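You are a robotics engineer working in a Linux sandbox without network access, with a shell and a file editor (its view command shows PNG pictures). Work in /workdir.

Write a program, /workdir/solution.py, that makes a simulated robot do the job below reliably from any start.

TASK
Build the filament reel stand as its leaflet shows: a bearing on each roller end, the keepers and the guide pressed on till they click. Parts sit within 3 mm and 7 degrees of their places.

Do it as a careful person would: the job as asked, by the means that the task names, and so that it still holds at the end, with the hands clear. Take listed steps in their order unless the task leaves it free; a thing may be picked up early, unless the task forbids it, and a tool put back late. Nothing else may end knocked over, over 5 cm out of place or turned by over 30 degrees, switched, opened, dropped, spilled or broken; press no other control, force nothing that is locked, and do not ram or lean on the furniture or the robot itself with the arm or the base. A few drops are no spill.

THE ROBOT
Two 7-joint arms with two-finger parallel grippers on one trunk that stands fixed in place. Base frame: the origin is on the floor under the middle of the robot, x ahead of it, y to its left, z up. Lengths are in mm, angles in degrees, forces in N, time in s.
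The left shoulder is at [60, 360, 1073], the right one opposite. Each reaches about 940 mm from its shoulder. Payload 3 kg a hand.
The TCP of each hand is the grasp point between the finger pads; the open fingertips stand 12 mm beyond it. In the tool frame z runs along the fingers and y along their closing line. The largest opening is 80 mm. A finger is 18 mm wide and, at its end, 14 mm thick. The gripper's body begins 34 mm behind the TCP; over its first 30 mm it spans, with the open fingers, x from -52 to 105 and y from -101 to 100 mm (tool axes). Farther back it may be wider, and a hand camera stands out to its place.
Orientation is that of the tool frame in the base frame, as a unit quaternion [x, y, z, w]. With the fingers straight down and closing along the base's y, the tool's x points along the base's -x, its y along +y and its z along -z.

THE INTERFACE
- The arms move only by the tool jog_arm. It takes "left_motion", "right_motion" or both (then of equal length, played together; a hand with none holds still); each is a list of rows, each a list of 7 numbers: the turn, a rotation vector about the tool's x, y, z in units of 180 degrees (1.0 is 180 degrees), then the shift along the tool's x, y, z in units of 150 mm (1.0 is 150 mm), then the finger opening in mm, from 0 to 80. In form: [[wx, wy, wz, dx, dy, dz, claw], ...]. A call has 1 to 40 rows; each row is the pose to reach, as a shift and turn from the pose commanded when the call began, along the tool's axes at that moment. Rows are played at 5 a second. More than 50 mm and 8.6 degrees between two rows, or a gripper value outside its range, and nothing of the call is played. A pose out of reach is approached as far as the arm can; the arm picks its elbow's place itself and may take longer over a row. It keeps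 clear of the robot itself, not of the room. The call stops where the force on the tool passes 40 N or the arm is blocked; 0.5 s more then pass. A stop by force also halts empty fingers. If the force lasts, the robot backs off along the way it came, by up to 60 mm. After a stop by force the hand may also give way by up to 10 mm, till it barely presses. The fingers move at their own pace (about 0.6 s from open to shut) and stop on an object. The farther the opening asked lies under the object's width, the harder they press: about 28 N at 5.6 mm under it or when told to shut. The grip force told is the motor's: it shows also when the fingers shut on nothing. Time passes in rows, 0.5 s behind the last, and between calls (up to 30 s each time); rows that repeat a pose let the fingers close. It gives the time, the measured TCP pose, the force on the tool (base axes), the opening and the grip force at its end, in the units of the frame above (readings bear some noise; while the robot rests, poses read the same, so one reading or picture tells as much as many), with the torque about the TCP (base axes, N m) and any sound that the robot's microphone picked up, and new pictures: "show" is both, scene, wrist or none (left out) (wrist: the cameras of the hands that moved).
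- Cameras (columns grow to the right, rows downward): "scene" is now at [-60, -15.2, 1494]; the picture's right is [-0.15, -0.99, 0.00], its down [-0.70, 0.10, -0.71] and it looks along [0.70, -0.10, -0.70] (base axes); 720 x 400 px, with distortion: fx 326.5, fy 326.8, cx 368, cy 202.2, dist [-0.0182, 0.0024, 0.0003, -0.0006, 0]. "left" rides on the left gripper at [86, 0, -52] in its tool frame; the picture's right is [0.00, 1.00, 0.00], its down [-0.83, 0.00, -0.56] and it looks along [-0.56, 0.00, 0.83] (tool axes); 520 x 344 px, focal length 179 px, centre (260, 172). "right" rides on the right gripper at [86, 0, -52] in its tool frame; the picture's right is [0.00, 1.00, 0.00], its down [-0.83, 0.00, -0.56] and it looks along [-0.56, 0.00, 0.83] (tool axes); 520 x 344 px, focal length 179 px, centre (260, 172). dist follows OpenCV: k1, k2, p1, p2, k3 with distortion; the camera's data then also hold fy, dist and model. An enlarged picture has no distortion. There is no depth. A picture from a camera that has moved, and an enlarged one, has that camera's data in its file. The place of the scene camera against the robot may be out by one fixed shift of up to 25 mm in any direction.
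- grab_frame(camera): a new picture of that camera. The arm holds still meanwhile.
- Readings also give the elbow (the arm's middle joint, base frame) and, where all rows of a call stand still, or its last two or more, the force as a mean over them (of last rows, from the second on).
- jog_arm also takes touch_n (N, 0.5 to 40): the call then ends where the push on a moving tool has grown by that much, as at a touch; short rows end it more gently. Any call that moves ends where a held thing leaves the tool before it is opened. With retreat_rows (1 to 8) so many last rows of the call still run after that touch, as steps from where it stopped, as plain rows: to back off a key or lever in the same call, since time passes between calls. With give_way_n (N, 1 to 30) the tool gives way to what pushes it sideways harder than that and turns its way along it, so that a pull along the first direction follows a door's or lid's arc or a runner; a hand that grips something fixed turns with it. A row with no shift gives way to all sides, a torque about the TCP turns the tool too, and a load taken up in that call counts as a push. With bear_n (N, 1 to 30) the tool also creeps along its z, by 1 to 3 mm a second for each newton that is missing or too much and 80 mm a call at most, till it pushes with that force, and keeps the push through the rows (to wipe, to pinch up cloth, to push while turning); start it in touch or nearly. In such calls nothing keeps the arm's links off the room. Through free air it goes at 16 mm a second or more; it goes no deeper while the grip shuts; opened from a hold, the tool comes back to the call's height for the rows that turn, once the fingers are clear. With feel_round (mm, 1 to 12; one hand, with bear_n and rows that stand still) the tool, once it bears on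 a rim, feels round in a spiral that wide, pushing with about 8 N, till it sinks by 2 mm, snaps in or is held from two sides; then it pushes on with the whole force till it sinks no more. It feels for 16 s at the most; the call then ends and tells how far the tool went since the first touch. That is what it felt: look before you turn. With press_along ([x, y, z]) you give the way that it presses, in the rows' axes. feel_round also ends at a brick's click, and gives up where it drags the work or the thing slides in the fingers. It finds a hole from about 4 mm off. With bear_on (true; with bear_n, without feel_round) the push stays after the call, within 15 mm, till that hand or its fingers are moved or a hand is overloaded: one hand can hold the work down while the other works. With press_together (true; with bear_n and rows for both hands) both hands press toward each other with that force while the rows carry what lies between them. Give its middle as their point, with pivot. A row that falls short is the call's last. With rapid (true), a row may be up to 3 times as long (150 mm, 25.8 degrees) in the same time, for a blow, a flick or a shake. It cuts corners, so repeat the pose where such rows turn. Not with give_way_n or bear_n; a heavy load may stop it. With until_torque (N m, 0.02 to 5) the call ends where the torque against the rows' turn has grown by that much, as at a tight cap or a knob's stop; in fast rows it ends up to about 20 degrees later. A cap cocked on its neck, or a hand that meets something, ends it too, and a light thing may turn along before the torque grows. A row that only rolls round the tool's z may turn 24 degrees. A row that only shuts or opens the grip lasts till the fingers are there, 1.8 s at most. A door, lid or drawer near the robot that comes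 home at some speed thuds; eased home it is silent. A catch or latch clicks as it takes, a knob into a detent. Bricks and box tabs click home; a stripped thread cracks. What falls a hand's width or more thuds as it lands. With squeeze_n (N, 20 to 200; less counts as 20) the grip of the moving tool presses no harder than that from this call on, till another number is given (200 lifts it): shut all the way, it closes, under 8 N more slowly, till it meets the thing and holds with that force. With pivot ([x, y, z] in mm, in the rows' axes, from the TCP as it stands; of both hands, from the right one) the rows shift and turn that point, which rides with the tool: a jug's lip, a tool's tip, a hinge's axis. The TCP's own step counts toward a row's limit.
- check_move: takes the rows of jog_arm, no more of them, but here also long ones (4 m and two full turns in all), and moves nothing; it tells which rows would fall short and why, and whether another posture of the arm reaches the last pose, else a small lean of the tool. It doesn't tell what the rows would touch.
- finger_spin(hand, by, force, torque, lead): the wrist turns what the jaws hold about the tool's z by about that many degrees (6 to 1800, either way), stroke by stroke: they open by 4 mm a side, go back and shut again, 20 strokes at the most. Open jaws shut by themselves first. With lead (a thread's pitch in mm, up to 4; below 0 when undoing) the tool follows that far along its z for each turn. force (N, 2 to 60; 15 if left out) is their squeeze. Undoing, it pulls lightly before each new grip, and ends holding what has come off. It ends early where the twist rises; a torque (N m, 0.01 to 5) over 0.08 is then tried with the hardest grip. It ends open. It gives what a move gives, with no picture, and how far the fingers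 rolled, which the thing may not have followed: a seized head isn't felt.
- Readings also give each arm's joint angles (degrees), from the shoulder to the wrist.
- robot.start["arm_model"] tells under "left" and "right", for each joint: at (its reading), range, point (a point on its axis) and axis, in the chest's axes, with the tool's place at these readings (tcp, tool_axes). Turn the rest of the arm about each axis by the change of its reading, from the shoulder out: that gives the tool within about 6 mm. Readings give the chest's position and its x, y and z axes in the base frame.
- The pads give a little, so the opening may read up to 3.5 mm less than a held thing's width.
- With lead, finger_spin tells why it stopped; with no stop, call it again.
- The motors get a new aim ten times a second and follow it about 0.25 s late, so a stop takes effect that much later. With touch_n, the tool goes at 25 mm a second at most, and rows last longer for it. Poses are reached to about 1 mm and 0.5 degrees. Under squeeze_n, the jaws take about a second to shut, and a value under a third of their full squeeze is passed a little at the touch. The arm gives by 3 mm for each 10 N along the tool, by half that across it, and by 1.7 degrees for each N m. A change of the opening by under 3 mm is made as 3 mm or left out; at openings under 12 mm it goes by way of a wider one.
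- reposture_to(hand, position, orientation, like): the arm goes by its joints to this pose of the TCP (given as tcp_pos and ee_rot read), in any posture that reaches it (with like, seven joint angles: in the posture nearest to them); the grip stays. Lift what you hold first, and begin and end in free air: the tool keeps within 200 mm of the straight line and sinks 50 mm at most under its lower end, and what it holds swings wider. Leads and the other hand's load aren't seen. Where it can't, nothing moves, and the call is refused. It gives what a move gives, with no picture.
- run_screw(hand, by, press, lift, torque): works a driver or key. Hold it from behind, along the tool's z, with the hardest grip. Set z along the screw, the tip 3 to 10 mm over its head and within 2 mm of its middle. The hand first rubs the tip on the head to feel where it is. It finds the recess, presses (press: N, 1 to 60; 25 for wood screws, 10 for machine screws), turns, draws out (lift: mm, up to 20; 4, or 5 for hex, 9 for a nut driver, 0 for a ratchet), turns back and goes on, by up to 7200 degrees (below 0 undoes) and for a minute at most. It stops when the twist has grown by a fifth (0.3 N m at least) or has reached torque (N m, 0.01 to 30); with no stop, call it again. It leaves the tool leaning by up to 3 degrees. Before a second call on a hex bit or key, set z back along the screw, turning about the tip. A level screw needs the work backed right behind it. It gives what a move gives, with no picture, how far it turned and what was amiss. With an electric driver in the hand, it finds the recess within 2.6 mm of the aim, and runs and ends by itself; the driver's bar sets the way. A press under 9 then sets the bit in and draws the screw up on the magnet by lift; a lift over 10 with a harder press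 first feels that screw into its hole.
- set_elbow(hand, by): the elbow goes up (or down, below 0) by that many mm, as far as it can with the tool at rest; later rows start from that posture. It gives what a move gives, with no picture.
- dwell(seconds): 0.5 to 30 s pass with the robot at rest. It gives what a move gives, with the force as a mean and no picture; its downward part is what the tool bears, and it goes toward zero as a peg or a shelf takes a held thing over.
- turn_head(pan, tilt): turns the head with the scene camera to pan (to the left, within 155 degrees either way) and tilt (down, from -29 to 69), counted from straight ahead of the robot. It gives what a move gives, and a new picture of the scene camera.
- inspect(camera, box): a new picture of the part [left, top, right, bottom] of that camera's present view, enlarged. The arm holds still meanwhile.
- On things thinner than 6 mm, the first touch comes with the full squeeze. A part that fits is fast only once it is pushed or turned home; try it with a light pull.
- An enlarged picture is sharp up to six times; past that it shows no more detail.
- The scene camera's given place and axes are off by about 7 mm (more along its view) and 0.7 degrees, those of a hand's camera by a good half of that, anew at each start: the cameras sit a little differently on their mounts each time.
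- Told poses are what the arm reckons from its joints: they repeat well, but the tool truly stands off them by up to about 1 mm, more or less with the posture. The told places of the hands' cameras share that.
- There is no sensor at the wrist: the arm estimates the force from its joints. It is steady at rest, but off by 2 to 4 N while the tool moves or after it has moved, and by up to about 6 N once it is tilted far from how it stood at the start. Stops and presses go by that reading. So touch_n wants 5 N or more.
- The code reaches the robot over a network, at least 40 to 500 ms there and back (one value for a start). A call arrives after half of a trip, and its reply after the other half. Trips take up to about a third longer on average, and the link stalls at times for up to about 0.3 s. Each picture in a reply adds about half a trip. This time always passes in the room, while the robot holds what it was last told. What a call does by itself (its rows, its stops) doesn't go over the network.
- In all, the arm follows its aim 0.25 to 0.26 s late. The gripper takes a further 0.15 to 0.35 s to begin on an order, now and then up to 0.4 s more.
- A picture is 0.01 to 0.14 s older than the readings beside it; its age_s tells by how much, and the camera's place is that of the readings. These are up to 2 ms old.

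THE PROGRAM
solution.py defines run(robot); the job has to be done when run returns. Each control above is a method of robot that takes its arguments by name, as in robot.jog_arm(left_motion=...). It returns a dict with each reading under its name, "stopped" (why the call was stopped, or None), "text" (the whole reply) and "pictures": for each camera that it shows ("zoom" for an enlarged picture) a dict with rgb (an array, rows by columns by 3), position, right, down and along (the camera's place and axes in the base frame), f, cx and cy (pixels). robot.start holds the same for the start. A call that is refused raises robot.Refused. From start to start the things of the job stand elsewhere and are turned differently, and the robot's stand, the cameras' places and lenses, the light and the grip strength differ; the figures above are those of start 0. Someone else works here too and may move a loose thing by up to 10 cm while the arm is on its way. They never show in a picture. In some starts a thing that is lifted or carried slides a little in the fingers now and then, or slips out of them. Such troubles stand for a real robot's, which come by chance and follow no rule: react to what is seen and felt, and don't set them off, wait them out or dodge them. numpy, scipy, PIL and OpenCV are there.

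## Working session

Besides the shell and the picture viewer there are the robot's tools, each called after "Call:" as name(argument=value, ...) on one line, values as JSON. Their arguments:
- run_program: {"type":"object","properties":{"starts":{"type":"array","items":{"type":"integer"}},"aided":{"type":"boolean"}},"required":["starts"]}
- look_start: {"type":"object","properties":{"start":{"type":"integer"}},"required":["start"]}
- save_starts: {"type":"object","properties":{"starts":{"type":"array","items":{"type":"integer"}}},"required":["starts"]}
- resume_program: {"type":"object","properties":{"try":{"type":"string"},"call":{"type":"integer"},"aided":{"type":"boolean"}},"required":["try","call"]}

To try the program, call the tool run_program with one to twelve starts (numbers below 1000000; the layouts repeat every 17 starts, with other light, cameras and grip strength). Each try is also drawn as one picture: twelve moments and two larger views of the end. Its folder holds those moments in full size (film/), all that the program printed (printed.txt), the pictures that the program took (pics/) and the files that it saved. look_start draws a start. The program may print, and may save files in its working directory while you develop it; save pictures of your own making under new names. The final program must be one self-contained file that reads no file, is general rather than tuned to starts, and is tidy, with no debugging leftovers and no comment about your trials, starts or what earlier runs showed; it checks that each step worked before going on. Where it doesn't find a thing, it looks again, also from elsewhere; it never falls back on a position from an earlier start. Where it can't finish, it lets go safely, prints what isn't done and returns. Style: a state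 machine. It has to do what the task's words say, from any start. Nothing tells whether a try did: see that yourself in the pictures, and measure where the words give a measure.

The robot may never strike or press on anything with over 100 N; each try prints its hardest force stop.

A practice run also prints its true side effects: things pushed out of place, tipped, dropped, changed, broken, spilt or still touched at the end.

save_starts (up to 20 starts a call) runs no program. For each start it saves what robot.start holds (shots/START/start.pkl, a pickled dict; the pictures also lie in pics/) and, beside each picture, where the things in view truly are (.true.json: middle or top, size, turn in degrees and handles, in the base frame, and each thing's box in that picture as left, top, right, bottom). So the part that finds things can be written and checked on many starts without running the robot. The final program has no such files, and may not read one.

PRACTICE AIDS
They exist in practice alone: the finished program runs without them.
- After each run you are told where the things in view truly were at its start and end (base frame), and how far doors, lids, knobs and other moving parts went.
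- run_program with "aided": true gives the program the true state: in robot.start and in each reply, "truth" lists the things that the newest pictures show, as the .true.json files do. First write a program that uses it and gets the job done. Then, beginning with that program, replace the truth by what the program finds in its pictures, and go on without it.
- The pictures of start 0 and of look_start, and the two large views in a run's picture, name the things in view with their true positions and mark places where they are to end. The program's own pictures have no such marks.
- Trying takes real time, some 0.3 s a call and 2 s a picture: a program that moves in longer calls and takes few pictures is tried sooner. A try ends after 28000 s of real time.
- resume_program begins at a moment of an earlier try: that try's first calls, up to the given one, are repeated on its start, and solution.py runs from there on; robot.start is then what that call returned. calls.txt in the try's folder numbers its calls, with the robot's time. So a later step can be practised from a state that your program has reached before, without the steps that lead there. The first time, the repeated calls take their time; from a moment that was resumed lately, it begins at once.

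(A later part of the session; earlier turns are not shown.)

```bash
cd /workdir; cat src/g_room.py src/h_find.py; cat exp/dev.py
```

```text
# ---------------------------------------------------------------- what stands on the table

@dataclass(eq=False)
class Thing:
    """A part or a board. A fitted part also has its seat, in the base's frame."""
    kind: Kind
    pose: np.ndarray
    seat: np.ndarray = None
    lost: bool = False

    @property
    def solid(self):
        return self.kind.shape, self.pose

    @property
    def cloud(self):
        return apply(self.pose, self.kind.shape.cloud)

    @property
    def corners(self):
        return apply(self.pose, self.kind.shape.corners)

    @property
    def middle(self):
        return apply(self.pose, self.kind.shape.middle)


def level_match(own, seen):
    """The level pose that best lays the points own (x, y) on seen, and the worst miss."""
    own, seen = np.array(own) @ (1, 1j), np.array(seen) @ (1, 1j)
    angle = np.angle(np.vdot(own - own.mean(), seen - seen.mean()))
    offsets = seen - own * np.exp(1j * angle)
    pose = shift(offsets.mean().real, offsets.mean().imag, TABLE) @ turn(z=np.degrees(angle))
    return pose, np.abs(offsets - offsets.mean()).max()


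class Room:
    """The things found so far, the table's edges, and the leaflet that stands behind the kit."""

    MAP = np.dstack([*np.mgrid[440:1120:5, -760:520:5], np.full((136, 256), TABLE)])
    LEAFLET_LEAN = 0.32
    LEFT_END = 380

    def __init__(self, near_view, far_view):
        """Takes the table's edges from one overview, and the leaflet's foot from another."""
        self.things, self.last_seen, self.failures = [], {}, collections.Counter()
        x, y = self.MAP[:, 0, 0], self.MAP[0, :, 1]
        rows, columns = (x > 570) & (x < 850), np.abs(y + 100) < 350
        self.wood = np.median(near_view.read(near_view.tints, self.MAP[np.outer(rows, columns)]), 0)
        wooden = self.table_top(near_view)
        self.front = np.median(x[wooden.argmax(0)][columns])
        self.right = np.median(y[wooden.argmax(1)][rows])
        broad = grown(grown(~self.table_top(far_view), -9), 9)
        broad &= np.outer(x > 800, y > self.right + 20)
        paper = grown(broad & self.mapped(far_view, "plain"), -1)
        paper[-1] = True
        feet, aside = x[paper.argmax(0)] - 8, np.abs(y - y[:, None])
        self.back = (feet + np.maximum(0.4 * aside, 2 * aside - 70)).min(1)
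        self.leaflet = np.vstack([level(np.c_[self.back + self.LEAFLET_LEAN * z, y][::2], TABLE + z)
                                  for z in range(0, 280, 10)])

    def mapped(self, view, colour):
        painted = view.painted(colour, self.wood) & ~view.silhouette(view.covers, 4)
        return view.frames(self.MAP) & view.read(painted, self.MAP)

    def table_top(self, view):
        return blobs(grown(grown(self.mapped(view, "wood"), -1), 1), 0)[0]

    def on_table(self, points, margin=0.0):
        x, y = points[..., 0], points[..., 1]
        back = np.interp(y, self.MAP[0, :, 1], self.back)
        inside = (x > self.front + margin) & (x < back - margin) & (y > self.right + margin)
        return inside & (y < self.LEFT_END)

    def of_kind(self, kind):
        return [thing for thing in self.things if thing.kind is kind]

    def loose(self, kind):
        return [thing for thing in self.of_kind(kind) if thing.seat is None]

    def others(self, thing):
        return [other for other in self.things if other is not thing]

    def missing(self):
        return [kind for kind, count in COUNTS.items() if len(self.of_kind(kind)) < count]

    def forget(self, thing):
        self.things, self.last_seen[thing.kind] = self.others(thing), thing.pose

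    def adopt(self, thing):
        """Takes in a part that was found. One that clicks counts as fitted only by its click."""
        if thing.kind is BASE:
            thing.seat = turn()
        elif not thing.kind.clicks:
            for seat, twin in itertools.product(self.free_seats(thing.kind), thing.kind.twins):
                distance, angle = apart(self.base.pose @ seat, thing.pose @ twin)
                if distance < 2.8 and angle < (10 if thing.kind.is_round else 6):
                    thing.seat = seat
        self.things.append(thing)

    @property
    def base(self):
        return self.of_kind(BASE)[0]

    @property
    def stand(self):
        return [thing for thing in self.things if thing.seat is not None]

    def move_stand(self, pose):
        for thing in self.stand:
            thing.pose = pose @ thing.seat

    def next_step(self):
        """The first kind of part that is not yet all fitted, and its free seats."""
        for kind, seats in STEPS:
            free = [seat for seat in seats if not any(t.seat is seat for t in self.things)]
            if free:
                return kind, free
        return None, []

    def free_seats(self, kind):
        due, seats = self.next_step()
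        return seats if kind is due and self.stand else []

    def covers(self, things):
        """What may hide these things."""
        return [other.solid for other in self.things if other.kind.colour and other not in things
                and length(other.middle - things[0].middle) < 220]

    def place_boards(self):
        """Tells where the wooden boards lie from the parts that they carry."""
        for board, perches in PERCHES.items():
            carried = {kind: [t.pose[:2, 3] for t in self.loose(kind)
                              if abs(t.pose[2, 3] - TABLE - kind.perch) < 4] for kind in perches}
            seen = sum(carried.values(), [])
            if len(seen) < min(5, sum(map(len, perches.values()))):
                continue
            orders = [itertools.permutations(perches[kind], len(carried[kind])) for kind in perches]
            matches = [level_match(sum(order, ()), seen) for order in itertools.product(*orders)]
            pose, miss = min(matches, key=lambda match: match[1])
            if miss < 10:
                self.things = [t for t in self.things if t.kind is not board] + [Thing(board, pose)]


# ---------------------------------------------------------------- finding the parts

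def postures(kind, turns):
    """The part in these turns, at all headings that look different."""
    for lying in turns:
        for yaw in np.arange(0, 360, 7.5 if length(kind.size) > 100 else 22.5):
            pose = turn(z=yaw) @ lying
            if yaw and (kind.is_round and lying[2, 2] > 0.9
                        or any(np.allclose(pose, lying @ twin) for twin in kind.twins)):
                break
            yield pose


def usual_postures(kind):
    return [shift(z=TABLE + kind.perch) @ pose if kind.perch else kind.lying(pose)
            for pose in postures(kind, kind.stances[:1])]


def any_postures(kind):
    return [kind.lying(pose, TABLE + floor) for floor in (0, 10, 22, 42)
            for pose in postures(kind, kind.stances[:1] + kind.tumbles)]


@functools.cache
def lookalikes(kind):
    """The turns of a part that leave its bulk about where it was."""
    cloud, found = kind.shape.cloud, [turn()]
    about, tree = shift(*cloud.mean(0)), cKDTree(cloud)
    for step in Rotation.create_group("O").as_rotvec(degrees=True)[:0 if kind.is_round else None]:
        flip = about @ turn(*step) @ inverse(about)
        if (tree.query(apply(flip, cloud))[0].mean() < 3.2
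                and all(apart(flip, known @ twin)[1] > 1 for known in found for twin in kind.twins)):
            found.append(flip)
    return found


def guesses(kind, views, masks, tried):
    """The few poses in which a part lies best within the masks and along the pictures' edges."""
    softs = [cv2.blur(mask.astype(np.float32), (5, 5)) for mask in masks]
    inside = views[0].hull(views[0].grid[masks[0]])
    pitch = max(2, int(np.sqrt(inside.sum() * len(views) / 450)))
    pixels = views[0].grid[::pitch, ::pitch][inside[::pitch, ::pitch]]
    filled = []
    for posture in tried:
        middle = apply(posture, kind.shape.middle)
        offsets = views[0].on_level(pixels, middle[2]) - middle
        skins = offsets[:, None] + apply(posture, kind.shape.skin)
        fills = np.mean([view.read(soft, skins).mean(1) for view, soft in zip(views, softs)], 0)
        best = np.argsort(-fills)[:60]
        filled.append((fills[best], offsets[best], posture))
    rated = []
    for fills, offsets, posture in sorted(filled, key=lambda entry: -entry[0][0])[:40 * len(views)]:
        poses = np.array([shift(*offset) @ posture for offset in offsets])
        outlines = [Outline(view, kind.shape, poses[0], (), 50) for view in views]
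        if fills[0] > 0.4 and all(outline.pixel_length > 30 for outline in outlines):
            merits = fills - 0.7 * np.mean([o.misfits(poses, 2 * pitch + 4) for o in outlines], 0)
            rated.append((merits.max(), poses[merits.argmax()]))
    return [pose for _, pose in sorted(rated, key=lambda pair: -pair[0])[:8]]


def flat_spread(doubt, twist):
    """The spread of a thing that keeps its height and its level."""
    return doubt, doubt, 0.1, 0.1, 0.1, twist


def unexplained(room, view, colour):
    """The pixels of this colour on the table that belong to no known part."""
    known = [thing.solid for thing in room.things
             if thing.kind.colour == colour or thing.kind.colour and colour == "plain"]
    mask = view.painted(colour, room.wood) & ~view.silhouette(known + view.covers, view.focal / 90)
    if colour == "plain":
        mask &= ~grown(view.painted("blue", room.wood), 2)
    height = TABLE if colour == "plain" else TABLE + 15
    return mask & room.on_table(view.on_level(view.grid, height), 4)


def patches(room, overview, colour, near):
    """The unexplained patches of a colour, as pixels; large ones and those near a place first."""
    found = [overview.grid[patch]
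             for patch in blobs(grown(unexplained(room, overview, colour), 1), 20)]
    return sorted(found, key=lambda pixels: length(
        overview.on_level(pixels.mean(0), TABLE)[:2] - near[:2]) - len(pixels) / 3)


def spot(room, kind, views, points, hints=()):
    """The part of this kind that lies among these points, or None.

    One view finds a part that stands as usual; two find it however it lies.
    """
    masks = [unexplained(room, view, kind.colour)
             & grown(view.hull(view.pixels(points)), view.focal / 70) for view in views]
    masks, place = [grown(grown(mask, -1), 1) for mask in masks], points.mean(0)
    paints = [grown(view.painted(kind.colour, room.wood), 1) for view in views]
    covers = room.covers([Thing(kind, shift(*place))])
    area = masks[0].sum() * (length(place - views[0].eye) / views[0].focal) ** 2
    tried = usual_postures(kind) if len(views) == 1 else any_postures(kind)
    starts = list(hints)
    if area > 0.5 * np.prod(np.sort(kind.size)[::2]):
        starts += guesses(kind, views, masks, tried)

    def rated(guess):
        if len(views) == 1:
            spread, frame, effort = flat_spread(3, 450 / length(kind.size)), None, 1500
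        else:
            arms = np.hypot(np.roll(kind.size, 1), np.roll(kind.size, 2))
            spread, effort = (2.5, 2.5, 2.5, *np.clip(300 / arms, 4, 12)), 6000
            frame = guess @ shift(*kind.shape.middle)
        fit = Fit([(view, kind.shape) for view in views], guess, spread, frame, covers, effort)
        thing, skin = Thing(kind, fit.pose), apply(fit.pose, kind.shape.skin)
        fill = np.concatenate([view.read(paint, skin[view.shows(skin, covers)])
                               for view, paint in zip(views, paints)] + [[0, 0]]).mean()
        share = np.mean([view.silhouette([thing.solid])[mask].sum() / (mask.sum() + 200)
                         for view, mask in zip(views, masks)])
        fits_in = thing.cloud[:, 2].min() > TABLE - 5 and all(
            length(other.middle - thing.middle) > 6 for other in room.of_kind(kind))
        note("~spot " + kind.name, fit, fill, share)
        return (fit.score + 0.5 * (fill + share)) * (fits_in and fill > 0.5), fit.score, thing

    ratings = [rated(guess) for guess in starts]
    if ratings and len(views) > 1:
        best = max(ratings, key=lambda rating: rating[0])[2]
        ratings += [rated(best.pose @ flip) for flip in lookalikes(kind)]
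    total, score, thing = max(ratings, key=lambda rating: rating[0], default=(0, 0, None))
    note("spot " + kind.name, total, score, *([thing.middle, thing.pose[2, :3]] if thing else []))
    return thing if score > 0.5 and total > 1.2 else None


def settle(thing):
    """Takes a part that lies all but flat on a side, or all but on the table, to lie quite so."""
    up = max([*thing.pose[:3, :3].T, *-thing.pose[:3, :3].T], key=lambda axis: axis[2])
    about = shift(*thing.middle)
    flat = about @ turn(*np.degrees(np.cross(up, UP))) @ inverse(about) @ thing.pose
    if length(apply(flat, thing.kind.shape.cloud) - thing.cloud).max() < 1.2 + thing.kind.size.max() / 150:
        thing.pose = flat
    if thing.cloud[:, 2].min() < TABLE + 2.5:
        thing.pose = thing.kind.lying(thing.pose)


def search(room, hand, overview):
    """Looks closely at the unexplained patches of an overview for parts that stand as usual."""
    for colour in ("blue", "orange", "plain"):
        for pixels in patches(room, overview, colour, WORKPLACE)[:16]:
            kinds = [kind for kind in room.missing() if kind.colour == colour]
            if not kinds:
                break
            points = overview.on_level(pixels, TABLE)
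            view = hand.look(points)
            for kind in kinds:
                while kind in room.missing() and (thing := spot(room, kind, [view], points)):
                    room.adopt(thing)
    room.place_boards()


def next_lead(room, overview, examined):
    """A missing kind, points not yet examined where it may be, and poses to try there; or None."""
    for kind in room.missing():
        last = room.last_seen.get(kind, shift(*WORKPLACE))
        seats = [room.base.pose @ seat for seat in room.free_seats(kind)]
        leads = [np.vstack([overview.on_level(pixels, TABLE + z) for z in (0, 30)])
                 for pixels in patches(room, overview, kind.colour, place_of(last))[:7]]
        leads[1:1] = [Thing(kind, seat).cloud for seat in seats if length((seat - last)[:2, 3]) < 60]
        for points in leads:
            middle, area = points.mean(0), cKDTree(points[:, :2])
            if all(other is not kind or length(place - middle) > 12 for other, place in examined):
                examined.append((kind, middle))
                return kind, points, [pose for pose in [last, *seats]
                                      if area.query(Thing(kind, pose).middle[:2])[0] < 25]
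    return None


def forget_moved(room, overview):
    """Drops the loose parts that the overview does not show where they were."""
    for thing in [thing for thing in room.things if thing.lost]:
        room.forget(thing)
    for thing in [thing for thing in room.things if thing.kind.colour and thing.seat is None]:
        skin = apply(thing.pose, thing.kind.shape.skin)
        skin = skin[overview.shows(skin, room.covers([thing]))]
        painted = grown(overview.painted(thing.kind.colour, room.wood), 2)
        if len(skin) > 15 and overview.read(painted, skin).mean() < 0.75:
            note("forgets " + thing.kind.name, overview.read(painted, skin).mean())
            room.forget(thing)


def locate(room, hand, thing):
    """Corrects the pose of a loose part from close by; tells whether it is still there."""
    kind, covers, about = thing.kind, room.covers([thing]), shift(*thing.middle)
    view = hand.look(thing.corners, margin=14)
    spread = flat_spread(3, 250 / length(np.ptp(thing.corners, axis=0)[:2]).clip(38))
    poses = [thing.pose @ flip for flip in lookalikes(kind)]
    fit = max((Fit([(view, kind.shape)], pose, spread, about, covers, 5000)
               for pose in poses if np.allclose(pose[2, :3], thing.pose[2, :3], atol=0.03)),
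              key=lambda fit: fit.merit)
    note("locate " + kind.name, fit)
    thing.lost = fit.merit < 0.5
    thing.pose = thing.pose if thing.lost else fit.pose
    return not thing.lost


def fit_stand(room, views, parts, doubt, centre):
    """The base's pose as these parts of the stand show it near the centre, or None."""
    shape = Group([(part.kind.shape, part.seat) for part in parts])
    fit = Fit([(view, shape) for view in views], levelled(room.base.pose, TABLE),
              (doubt, doubt, 0.35, 0.15, 0.15, doubt / 2.5), shift(*centre), room.covers(parts),
              1500 * int(doubt))
    note("stand", fit)
    return fit.pose if fit.merit > 0.42 else None


def locate_stand(room, hand, view=None):
    """Finds the stand again; tells whether it is about where it was."""
    before, centre = room.base.pose, room.base.middle
    pose = fit_stand(room, [view or hand.look(room.base.corners, 14)], room.stand, 4, centre)
    if pose is None:
        rough = fit_stand(room, [hand.overview()], room.stand, 40, centre)
        if rough is not None:
            room.move_stand(rough)
            view = hand.look(room.base.corners, 14)
            pose = fit_stand(room, [view], room.stand, 4, room.base.middle)
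    room.move_stand(before if pose is None else pose)
    room.base.lost = pose is None and len(room.stand) == 1
    return pose is not None and max(apart(before, pose)) < 8


def fit_load(room, hand, view):
    """Corrects how the held part sits between the fingers; tells whether it was seen there."""
    load = hand.load
    if load.grasp.by_corner:
        shape, frame = SEAL, load.thing.pose
        spreads = [(2, 2, 0.01, 0.01, 0.01, 0.01)]
    else:
        shape, frame = load.thing.kind.shape, hand.pose
        spreads = [(1, 0.3, 0.7, 0.2, 1.2, 0.2), (5, 0.3, 4, 0.3, 12, 0.3), (3, 1, 3, 8, 4, 8)]
        if load.grasp.on_edges:
            spreads[0] = (1, 0.4, 0.8, 3, 1.2, 3)
    best = None
    for spread in spreads:
        if not best or best.merit < 0.7:
            fit = Fit([(view, shape)], load.thing.pose, spread, frame, room.covers([load.thing]))
            best = fit if not best or fit.merit > best.merit + 0.05 else best
    note("load " + load.thing.kind.name, best)
    if best.merit > 0.42:
        load.hold, load.thing.pose = inverse(hand.pose) @ best.pose, best.pose
    return best.merit > 0.42


def check_load(room, hand, view):
    if not fit_load(room, hand, view):
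        raise Setback(f"the {hand.load.thing.kind.name} is not seen in the fingers")


def confirm_seat(room, hand, thing, seat):
    """Looks whether a part that was let go sits in its seat. One that has clicked does."""
    kind, thing.pose = thing.kind, room.base.pose @ seat
    eye = place_of(hand.pose @ hand.mount)
    view = hand.look(thing.corners, margin=3000 / length(thing.middle - eye))
    base = fit_stand(room, [view], room.stand, 3, thing.middle)
    goal, sights = thing.pose if base is None else base @ seat, [(view, kind.shape)]
    fit = Fit(sights, goal, (0.6, 0.6, 0.4, 1, 1, 1), None, room.covers([thing]), 2000)
    if fit.score < 0.55:
        wide = Fit(sights, goal, (3, 3, 4, 6, 6, 4), None, room.covers([thing]))
        fit = wide if wide.merit > max(0.55, fit.merit + 0.15) else fit
    note("sits " + kind.name, fit)
    distance, angle = apart(goal, fit.pose)
    thing.lost = not (kind.clicks or fit.score > 0.42 and distance < 2.8 and angle < 6)
    thing.seat = None if thing.lost else seat
    return not thing.lost


# ---- development only
import pickle, time, os, zlib, traceback
np.set_printoptions(precision=2, suppress=True, linewidth=200)
DEV = dict(n=0, calls=0, t=0, truth={}, out='.', log=[], t0=time.time())
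def _say(*a): DEV['log'].append(' '.join(map(str, a)))
def _overlay(view, outlines, pose, text):
    im = (255 * (cv2.cvtColor(view.rgb, cv2.COLOR_RGB2BGR) / 255.) ** .75).astype(np.uint8)
    for o in outlines:
        for x, y in o.drawn(pose)[0].round().astype(int):
            if 0 <= x < 519 and 0 <= y < 343: im[y, x] = (0, 255, 0); im[y + 1, x] = (0, 255, 0)
    cv2.putText(im, text, (3, 14), 0, 0.5, (0, 255, 255), 1)
    return im
def note(tag, *args):
    words = []
    for a in args:
        if isinstance(a, (Fit, View)):
            DEV['n'] += 1; n = DEV['n']
            if isinstance(a, View):
                cv2.imwrite(f"{DEV['out']}/o{n:03d}.jpg", _overlay(a, [], None, f'{n} {tag}')); words.append(f'#{n}'); continue
            d = inverse(a.frame) @ a.pose @ inverse(a.guess) @ a.frame
            words.append(f'#{n} s{a.score:.2f} m{a.merit:.2f} at{place_of(a.pose).round(1)} d{np.r_[place_of(d), turn_of(d)].round(2)}')
            if a.outlines: cv2.imwrite(f"{DEV['out']}/o{n:03d}.jpg", _overlay(a.outlines[-1].view, a.outlines[-1:], a.pose, f'{n} {tag} {a.score:.2f}'))
            if 'keep' in DEV: DEV['keep'][n] = a
        elif isinstance(a, Hand):
            if a.load:
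                for x in ((-55, 55) if a.load.thing.kind is KEEPER else (0,)):
                    note(tag + ' view', a.look(apply(a.load.thing.pose, box_corners((x - 14, -8, -14), (x + 14, 12, 8)))))
        elif isinstance(a, Job):
            DEV['job'] = a; p = a.plan
            if tag[3:] in ('take', 'drag', 'rake'):
                T = p.tool
                words.append(f"{p.thing.kind.name} {p.hand.side} at{place_of(T).round()} lean{angle_between(T[:3,2],-UP):.0f} cost{p.cost:.1f}" + (f' seat{place_of(p.seat)}' if p.seat is not None else f' to{step_between(np.eye(4),p.path[-1] if p.path else p.spot).round()}' if p.path or p.spot is not None else ''))
            words.append(f"t{DEV['t']:.0f}")
        else: words.append(str(np.round(a, 2)) if not isinstance(a, (str, bool)) else str(a))
    _say(f"c{DEV['calls']}", tag, *words)
class Taped:
    def __init__(s, robot): s.robot, s.start, s.Refused, s.tape = robot, robot.start, robot.Refused, [robot.start]
    def __getattr__(s, name):
        def call(**kw):
            DEV['calls'] += 1
            try: r = getattr(s.robot, name)(**kw)
            except s.Refused as e: s.tape.append((name, kw, str(e))); raise
            small = dict(r, pictures={k: dict(p, rgb=cv2.imencode('.png', p['rgb'])[1]) for k, p in r.get('pictures', {}).items()})
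            s.tape.append((name, kw, small)); DEV['t'] = r.get('t', DEV['t'])
            for l in r.get('text', '').splitlines():
                if l.startswith('heard'): _say(f"c{DEV['calls']}", '   ', l)
            if r.get('stopped') and 'touch_n' not in kw: _say(f"c{DEV['calls']}", '    STOP', r['stopped'])
            return r
        return call
_print = print
def print(*a): _say('!!', *a); _print(*a)
STATE = None
def go_on(job): job.run()
def restore(robot):
    import io, base64
    class U(pickle.Unpickler):
        def persistent_load(s, p):
            t, v = p
            if t == 'v': return View(dict(rgb=np.zeros((344, 520, 3), np.uint8), f=v[0], cx=v[1][0] + .5, cy=v[1][1] + .5), np.eye(4))
            return globals()[v] if t == 'g' else STEPS[v[0]][1][v[1]] if t == 's' else robot if t == 'r' else (Setback, robot.Refused)
    job = U(io.BytesIO(zlib.decompress(base64.b85decode(STATE[1])))).load()
    job.start = getattr(job, STATE[0]); job.setbacks = 0
    return job
def run(robot):
    taped = Taped(robot)
    try: go_on(restore(taped) if STATE else Job(taped))
    except Exception: print(traceback.format_exc()[-900:])
    _print(f"real {time.time()-DEV['t0']:.0f}s cpu {time.process_time():.0f}s")
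    pickle.dump(taped.tape, open('tape.pkl', 'wb')); open('log.txt', 'w').write('\n'.join(DEV['log']) + '\n')
```

```bash
cd /workdir; cat tools/sh.sh tools/lg.sh; cat runs/038_start116/printed.txt | head -40; ls runs/038_start116 | head -30; wc -l runs/038_start116/log.txt
```

```text
#!/bin/sh
# sh.sh RUN from to : short log between calls
awk -v a=${2:-0} -v b=${3:-99999} '/^c[0-9]+ /{n=substr($1,2)+0} n>=a && n<=b' /workdir/runs/$1*/log.txt | grep -v '~' | grep -vE "${4:-^c[0-9]+ (stand|calibrate|== recover|== choose)}" | sed -E 's/ +/ /g; s/\[ /[/g; s/ m[0-9.]+ / /; s/( -?0\.){3,} ?\]/]/; s/([0-9]{3})\.[0-9]+/\1/g' | cut -c1-130
#!/bin/sh
# lg.sh RUN before after [max]
grep -v '~' /workdir/runs/$1/log.txt | grep -B$2 -A$3 -m${4:-1} '!! Set' | sed -E 's/ +/ /g; s/\[ /[/g; s/ m[0-9.]+ / /; s/( -?0\.){3,} ?\]/]/' | cut -c1-140
Setback: the cheek left the right hand
Setback: no part was felt
Setback: the bearing left the left hand
Setback: no post is found that can be fitted
Setback: no post is found that can be fitted
Setback: no post is found that can be fitted
Not done, still to be fitted: 1 x post, 1 x guide
real 945s cpu 71s
calls.txt
film
film.png
log.txt
o001.jpg
o002.jpg
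o003.jpg
o004.jpg
o005.jpg
o006.jpg
o007.jpg
o008.jpg
o009.jpg
o010.jpg
o011.jpg
o012.jpg
o013.jpg
o014.jpg
o015.jpg
o016.jpg
o017.jpg
o018.jpg
o019.jpg
o020.jpg
o021.jpg
o022.jpg
o023.jpg
o024.jpg
o025.jpg
o026.jpg
466 runs/038_start116/log.txt
```

```bash
cd /workdir; tools/sh.sh 038_start116 0 130 | head -100; grep -n -i "post" runs/038_start116/log.txt | grep -v '~' | cut -c1-160 | head -40
```

```text
c0 == start t0
c9 == survey t8
c12 spot cheek 1.82 0.85 [830 -81.14 763] [0. 0. 1.]
c12 spot cheek 0 0
c12 spot post 0 0
c13 spot cheek 1.75 0.82 [694 -263 763] [0. 0. 1.]
c13 spot post 0 0
c14 spot post 1.79 0.84 [900 -99.04 766] [0. -0. 1.]
c15 spot keeper 1.93 0.98 [814 -362 761] [-0. -0. 1.]
c15 spot keeper 0 0
c15 spot guide 0 0
c16 spot keeper 1.84 0.87 [788 -402 761] [-0. -0. 1.]
c16 spot guide 0 0
c17 spot guide 1.83 0.9 [804 -245 753] [-0. -0. 1.]
c18 spot base 1.71 0.74 [680 -111 749] [0. -0. 1.]
c18 spot roller 0 0
c18 spot bearing 0 0
c19 spot roller 1.77 0.88 [778 110 769] [-1. 0. 0.]
c19 spot roller 0 0
c19 spot bearing 0 0
c20 spot roller 1.73 0.86 [788 180 769] [-1. 0. 0.]
c20 spot bearing 0 0
c21 spot bearing 1.75 0.84 [613 137 761 ] [-0. -0. 1.]
c21 spot bearing 0 0
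c22 spot bearing 1.77 0.86 [668 129 761] [-0. -0. 1.]
c22 spot bearing 0 0
c23 spot bearing 1.77 0.85 [622 200 761] [0. -0. 1.]
c23 spot bearing 0 0
c24 spot bearing 1.76 0.85 [677 193 761 ] [-0. -0. 1.]
c24 == make_ready t10
c24 == take cheek right at[831. -81. 775.] lean17 cost3.5 seat[-0. -48. 8.] t10
c26 locate cheek #75 s0.80 at[832 -79.3 739] d[1.49 1.81 0.04 0.03 -0. 0.08]
c30 closed 11.7
c30 == fit t30
c31 STOP stopped in row 4 (right hand): the held thing left the tool; the commanded pose is now the measured one
!! Setback: the cheek left the right hand
c36 == survey t38
c43 spot cheek 1.65 0.66 [904 -76.86 754] [0. -0.95 0.31]
c43 == make_ready t46
c43 == take cheek right at[695. -263. 775.] lean0 cost0.1 seat[0. 48. 8.] t46
c45 locate cheek #90 s0.76 at[695. -263 739] d[0.16 0. 0.01 0. -0.01 0.07]
c49 closed 11.6
c49 == fit t59
c53 load cheek #91 s0.75 at[638 -140 820] d[0.05 0.13 -0.48 0.14 0.19 -0.05]
c55 load cheek #93 s0.71 at[660 -133 769] d[0.05 0.02 -0.01 0.09 -0.02 -0.01]
c57 touch -0.47 782
c58 pressed 782 False
c63 sits cheek #96 s0.72 at[639 -140. 748] d[-0.08 -0.04 0.15 0.03 0.15 -0. ]
c63 == rake cheek right at[904. -149. 778.] lean40 cost6.0 to[795. -127. 746. -56. 55. -77.] t79
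c67 locate cheek #97 s0.66 at[880 -75. 745] d[-1.58 1.82 0.04 0.06 -0.04 -0.24]
!! Setback: no part was felt
c75 == survey t99
c80 forgets post 0.58
c84 spot cheek 1.82 0.86 [898 -77.56 746] [0. -1. -0.]
c88 spot post 1.59 0.72 [949 -112 747] [-1. -0.01 0. ]
c88 == rake cheek right at[899. -150. 767.] lean40 cost5.9 to[789. -128. 746. -69. 69. -69.] t118
c92 locate cheek #123 s0.84 at[873 -75.4 745] d[-1.72 2.2 -0.07 -0.05 -0. -0.04]
c99 == review t144
c106 spot cheek 1.74 0.75 [813 -128 746] [0. -1. 0.01]
c106 == take cheek right at[810. -129. 757.] lean30 cost6.2 to[602. -225. 820. 47. -81. 47.] t155
c108 locate cheek #137 s0.96 at[788 -128 745] d[-1.24 0.53 -0. 0.01 0. 0.06]
c112 closed 39.5
c112 == set_down t176
c119 load cheek #138 s0.93 at[602 -223 865] d[0.56 -0.05 0.16 0. -0.25 0.02]
c122 stood 1.35
c125 == review t200
15:c12 spot post 0 0
25:c13 spot post 0 0
30:c14 spot post 1.79 0.84 [900.56 -99.04 766.99] [ 0. -0.  1.]
150:c80 forgets post 0.58
176:c88 spot post 1.59 0.72 [ 949.39 -112.33  747.58] [-1.   -0.01  0.  ]
414:!! Setback: no post is found that can be fitted
429:c472 spot post 1.64 0.77 [ 949.54 -112.34  747.09] [-1.   -0.01  0.  ]
431:!! Setback: no post is found that can be fitted
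446:c481 spot post 1.6 0.72 [ 950.   -112.48  747.01] [-1. -0.  0.]
448:!! Setback: no post is found that can be fitted
463:c490 spot post 1.62 0.75 [ 949.67 -112.53  747.51] [-1.   -0.01  0.  ]
466:!! Not done, still to be fitted: 1 x post, 1 x guide
```

View /workdir/runs/038_start116/film.png

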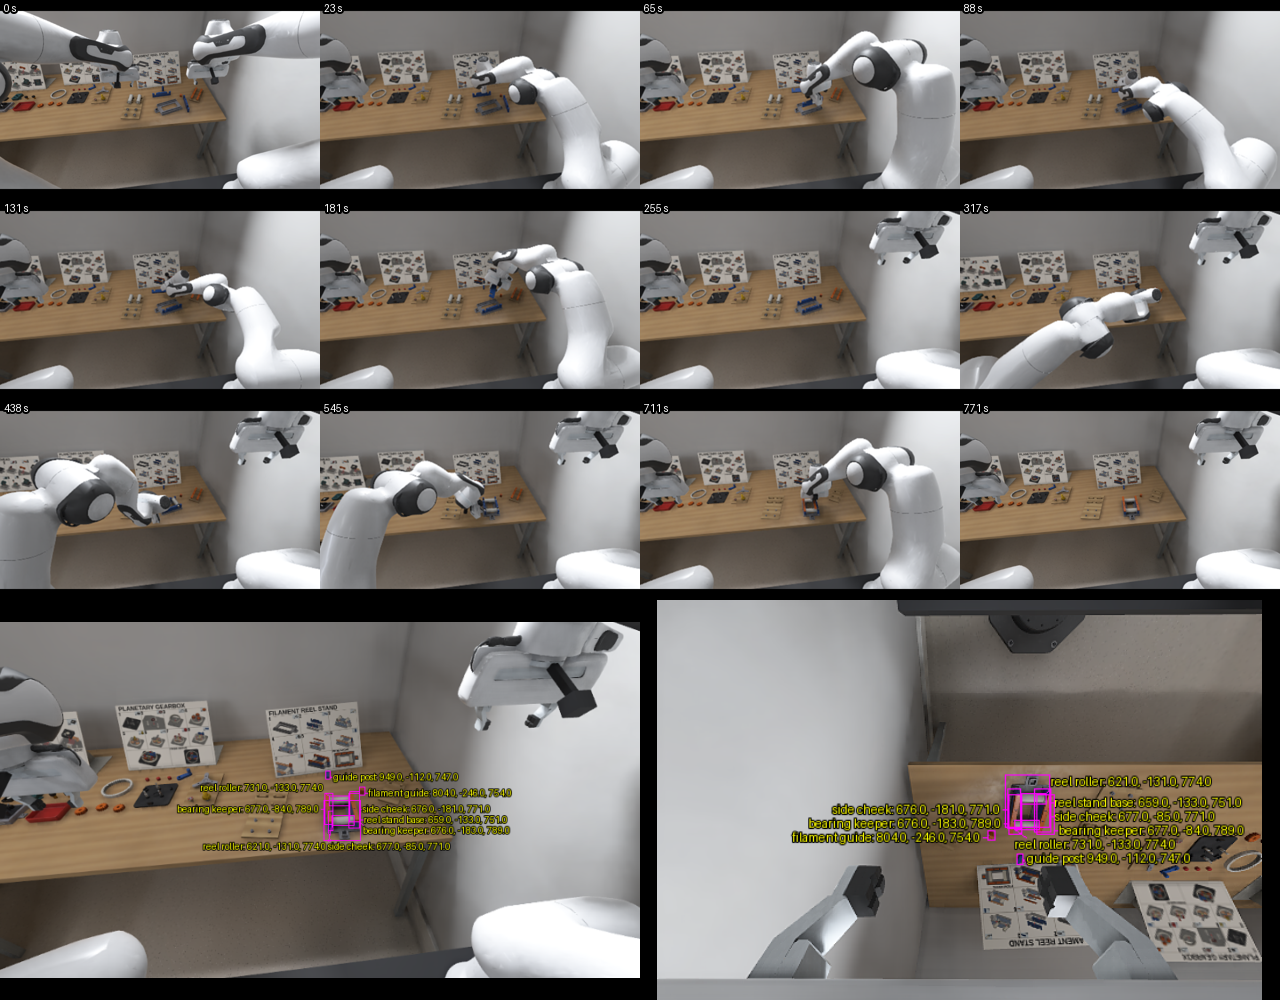

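```bash
cd /workdir; cat runs/038_start115/printed.txt; tools/lg.sh 038_start115 14 12 2
```

```text
Setback: the bearing is not seen in the fingers
Setback: the bearing is not seen in the fingers
Setback: the bearing is not seen in the fingers
Setback: the bearing is not seen in the fingers
Setback: the bearing is not seen in the fingers
Setback: the bearing is not seen in the fingers
Setback: the bearing is not seen in the fingers
Setback: the bearing is not seen in the fingers
Setback: the bearing is not seen in the fingers
Setback: the bearing is not seen in the fingers
Setback: the keeper does not go home
The stand is built.
real 1186s cpu 63s
c194 sits bearing #126 s0.84 at[731.8 -145.1 774.3] d[-0.02 1.02 -0.04 -0.21 -0.07 0.26]
c194 == choose t293
c194 == make_ready t293
c194 == take bearing right at[609. 150. 776.] lean60 cost7.1 seat[55. 50.4 33.6] t293
c201 locate bearing #127 s0.61 at[613.6 149.8 761.5] d[-0.33 -1.45 0.01 0. -0. -0.11]
c204 felt 0.68
c207 locate bearing #128 s0.61 at[614. 149.9 761.5] d[0.49 0.16 0.02 -0. 0. -0.1 ]
c209 closed 20.7
c210 == fit t316
c216 load bearing #129 s0.83 at[620. -167.6 829.7] d[-1.41 -0.12]
c216 stand #130 s0.72 at[676.9 -95.3 740. ] d[0.88 0.71 0.03 -0.05 0.03 0.48]
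c218 load bearing #131 s0.71 at[621.9 -157.4 789.7] d[-0.13 -0.09]
c218 pin #132 s0.00 at[621.8 -145.5 773.7] d[0.]
c220 load bearing #133 s0.00 at[622. -155.6 774.1] d[-0.]
!! Setback: the bearing is not seen in the fingers
c220 == recover t328
c221 == make_ready t330
c221 == fit t330
c224 load bearing #134 s0.83 at[621.5 -167.9 831.3] d[0.07 -0.03]
c224 stand #135 s0.73 at[676.7 -94.9 740.3] d[-0.21 0.41 0.31 -0.08 -0.01 -0.12]
c226 load bearing #136 s0.70 at[621.5 -157.7 789.6] d[-0.07 0.04]
c226 pin #137 s0.00 at[621.5 -145. 774. ] d[0.]
c228 load bearing #138 s0.00 at[621.5 -155.9 774.3] d[0.]
!! Setback: the bearing is not seen in the fingers
c228 == recover t336
c229 == make_ready t338
c229 == fit t338
c231 load bearing #139 s0.80 at[621.3 -166.8 830.8] d[0.07]
c231 stand #140 s0.74 at[676.8 -95.4 740.3] d[0.06 -0.53 0.27 -0.06 0.01 0.05]
c233 load bearing #141 s0.68 at[621.7 -158.4 790.6] d[-0.06 -0.02]
c233 pin #142 s0.00 at[621.6 -145.6 773.9] d[0.]
c235 load bearing #143 s0.00 at[622. -156.5 774.3] d[-0.]
!! Setback: the bearing is not seen in the fingers
c235 == recover t342
c236 == make_ready t344
c236 == fit t344
```

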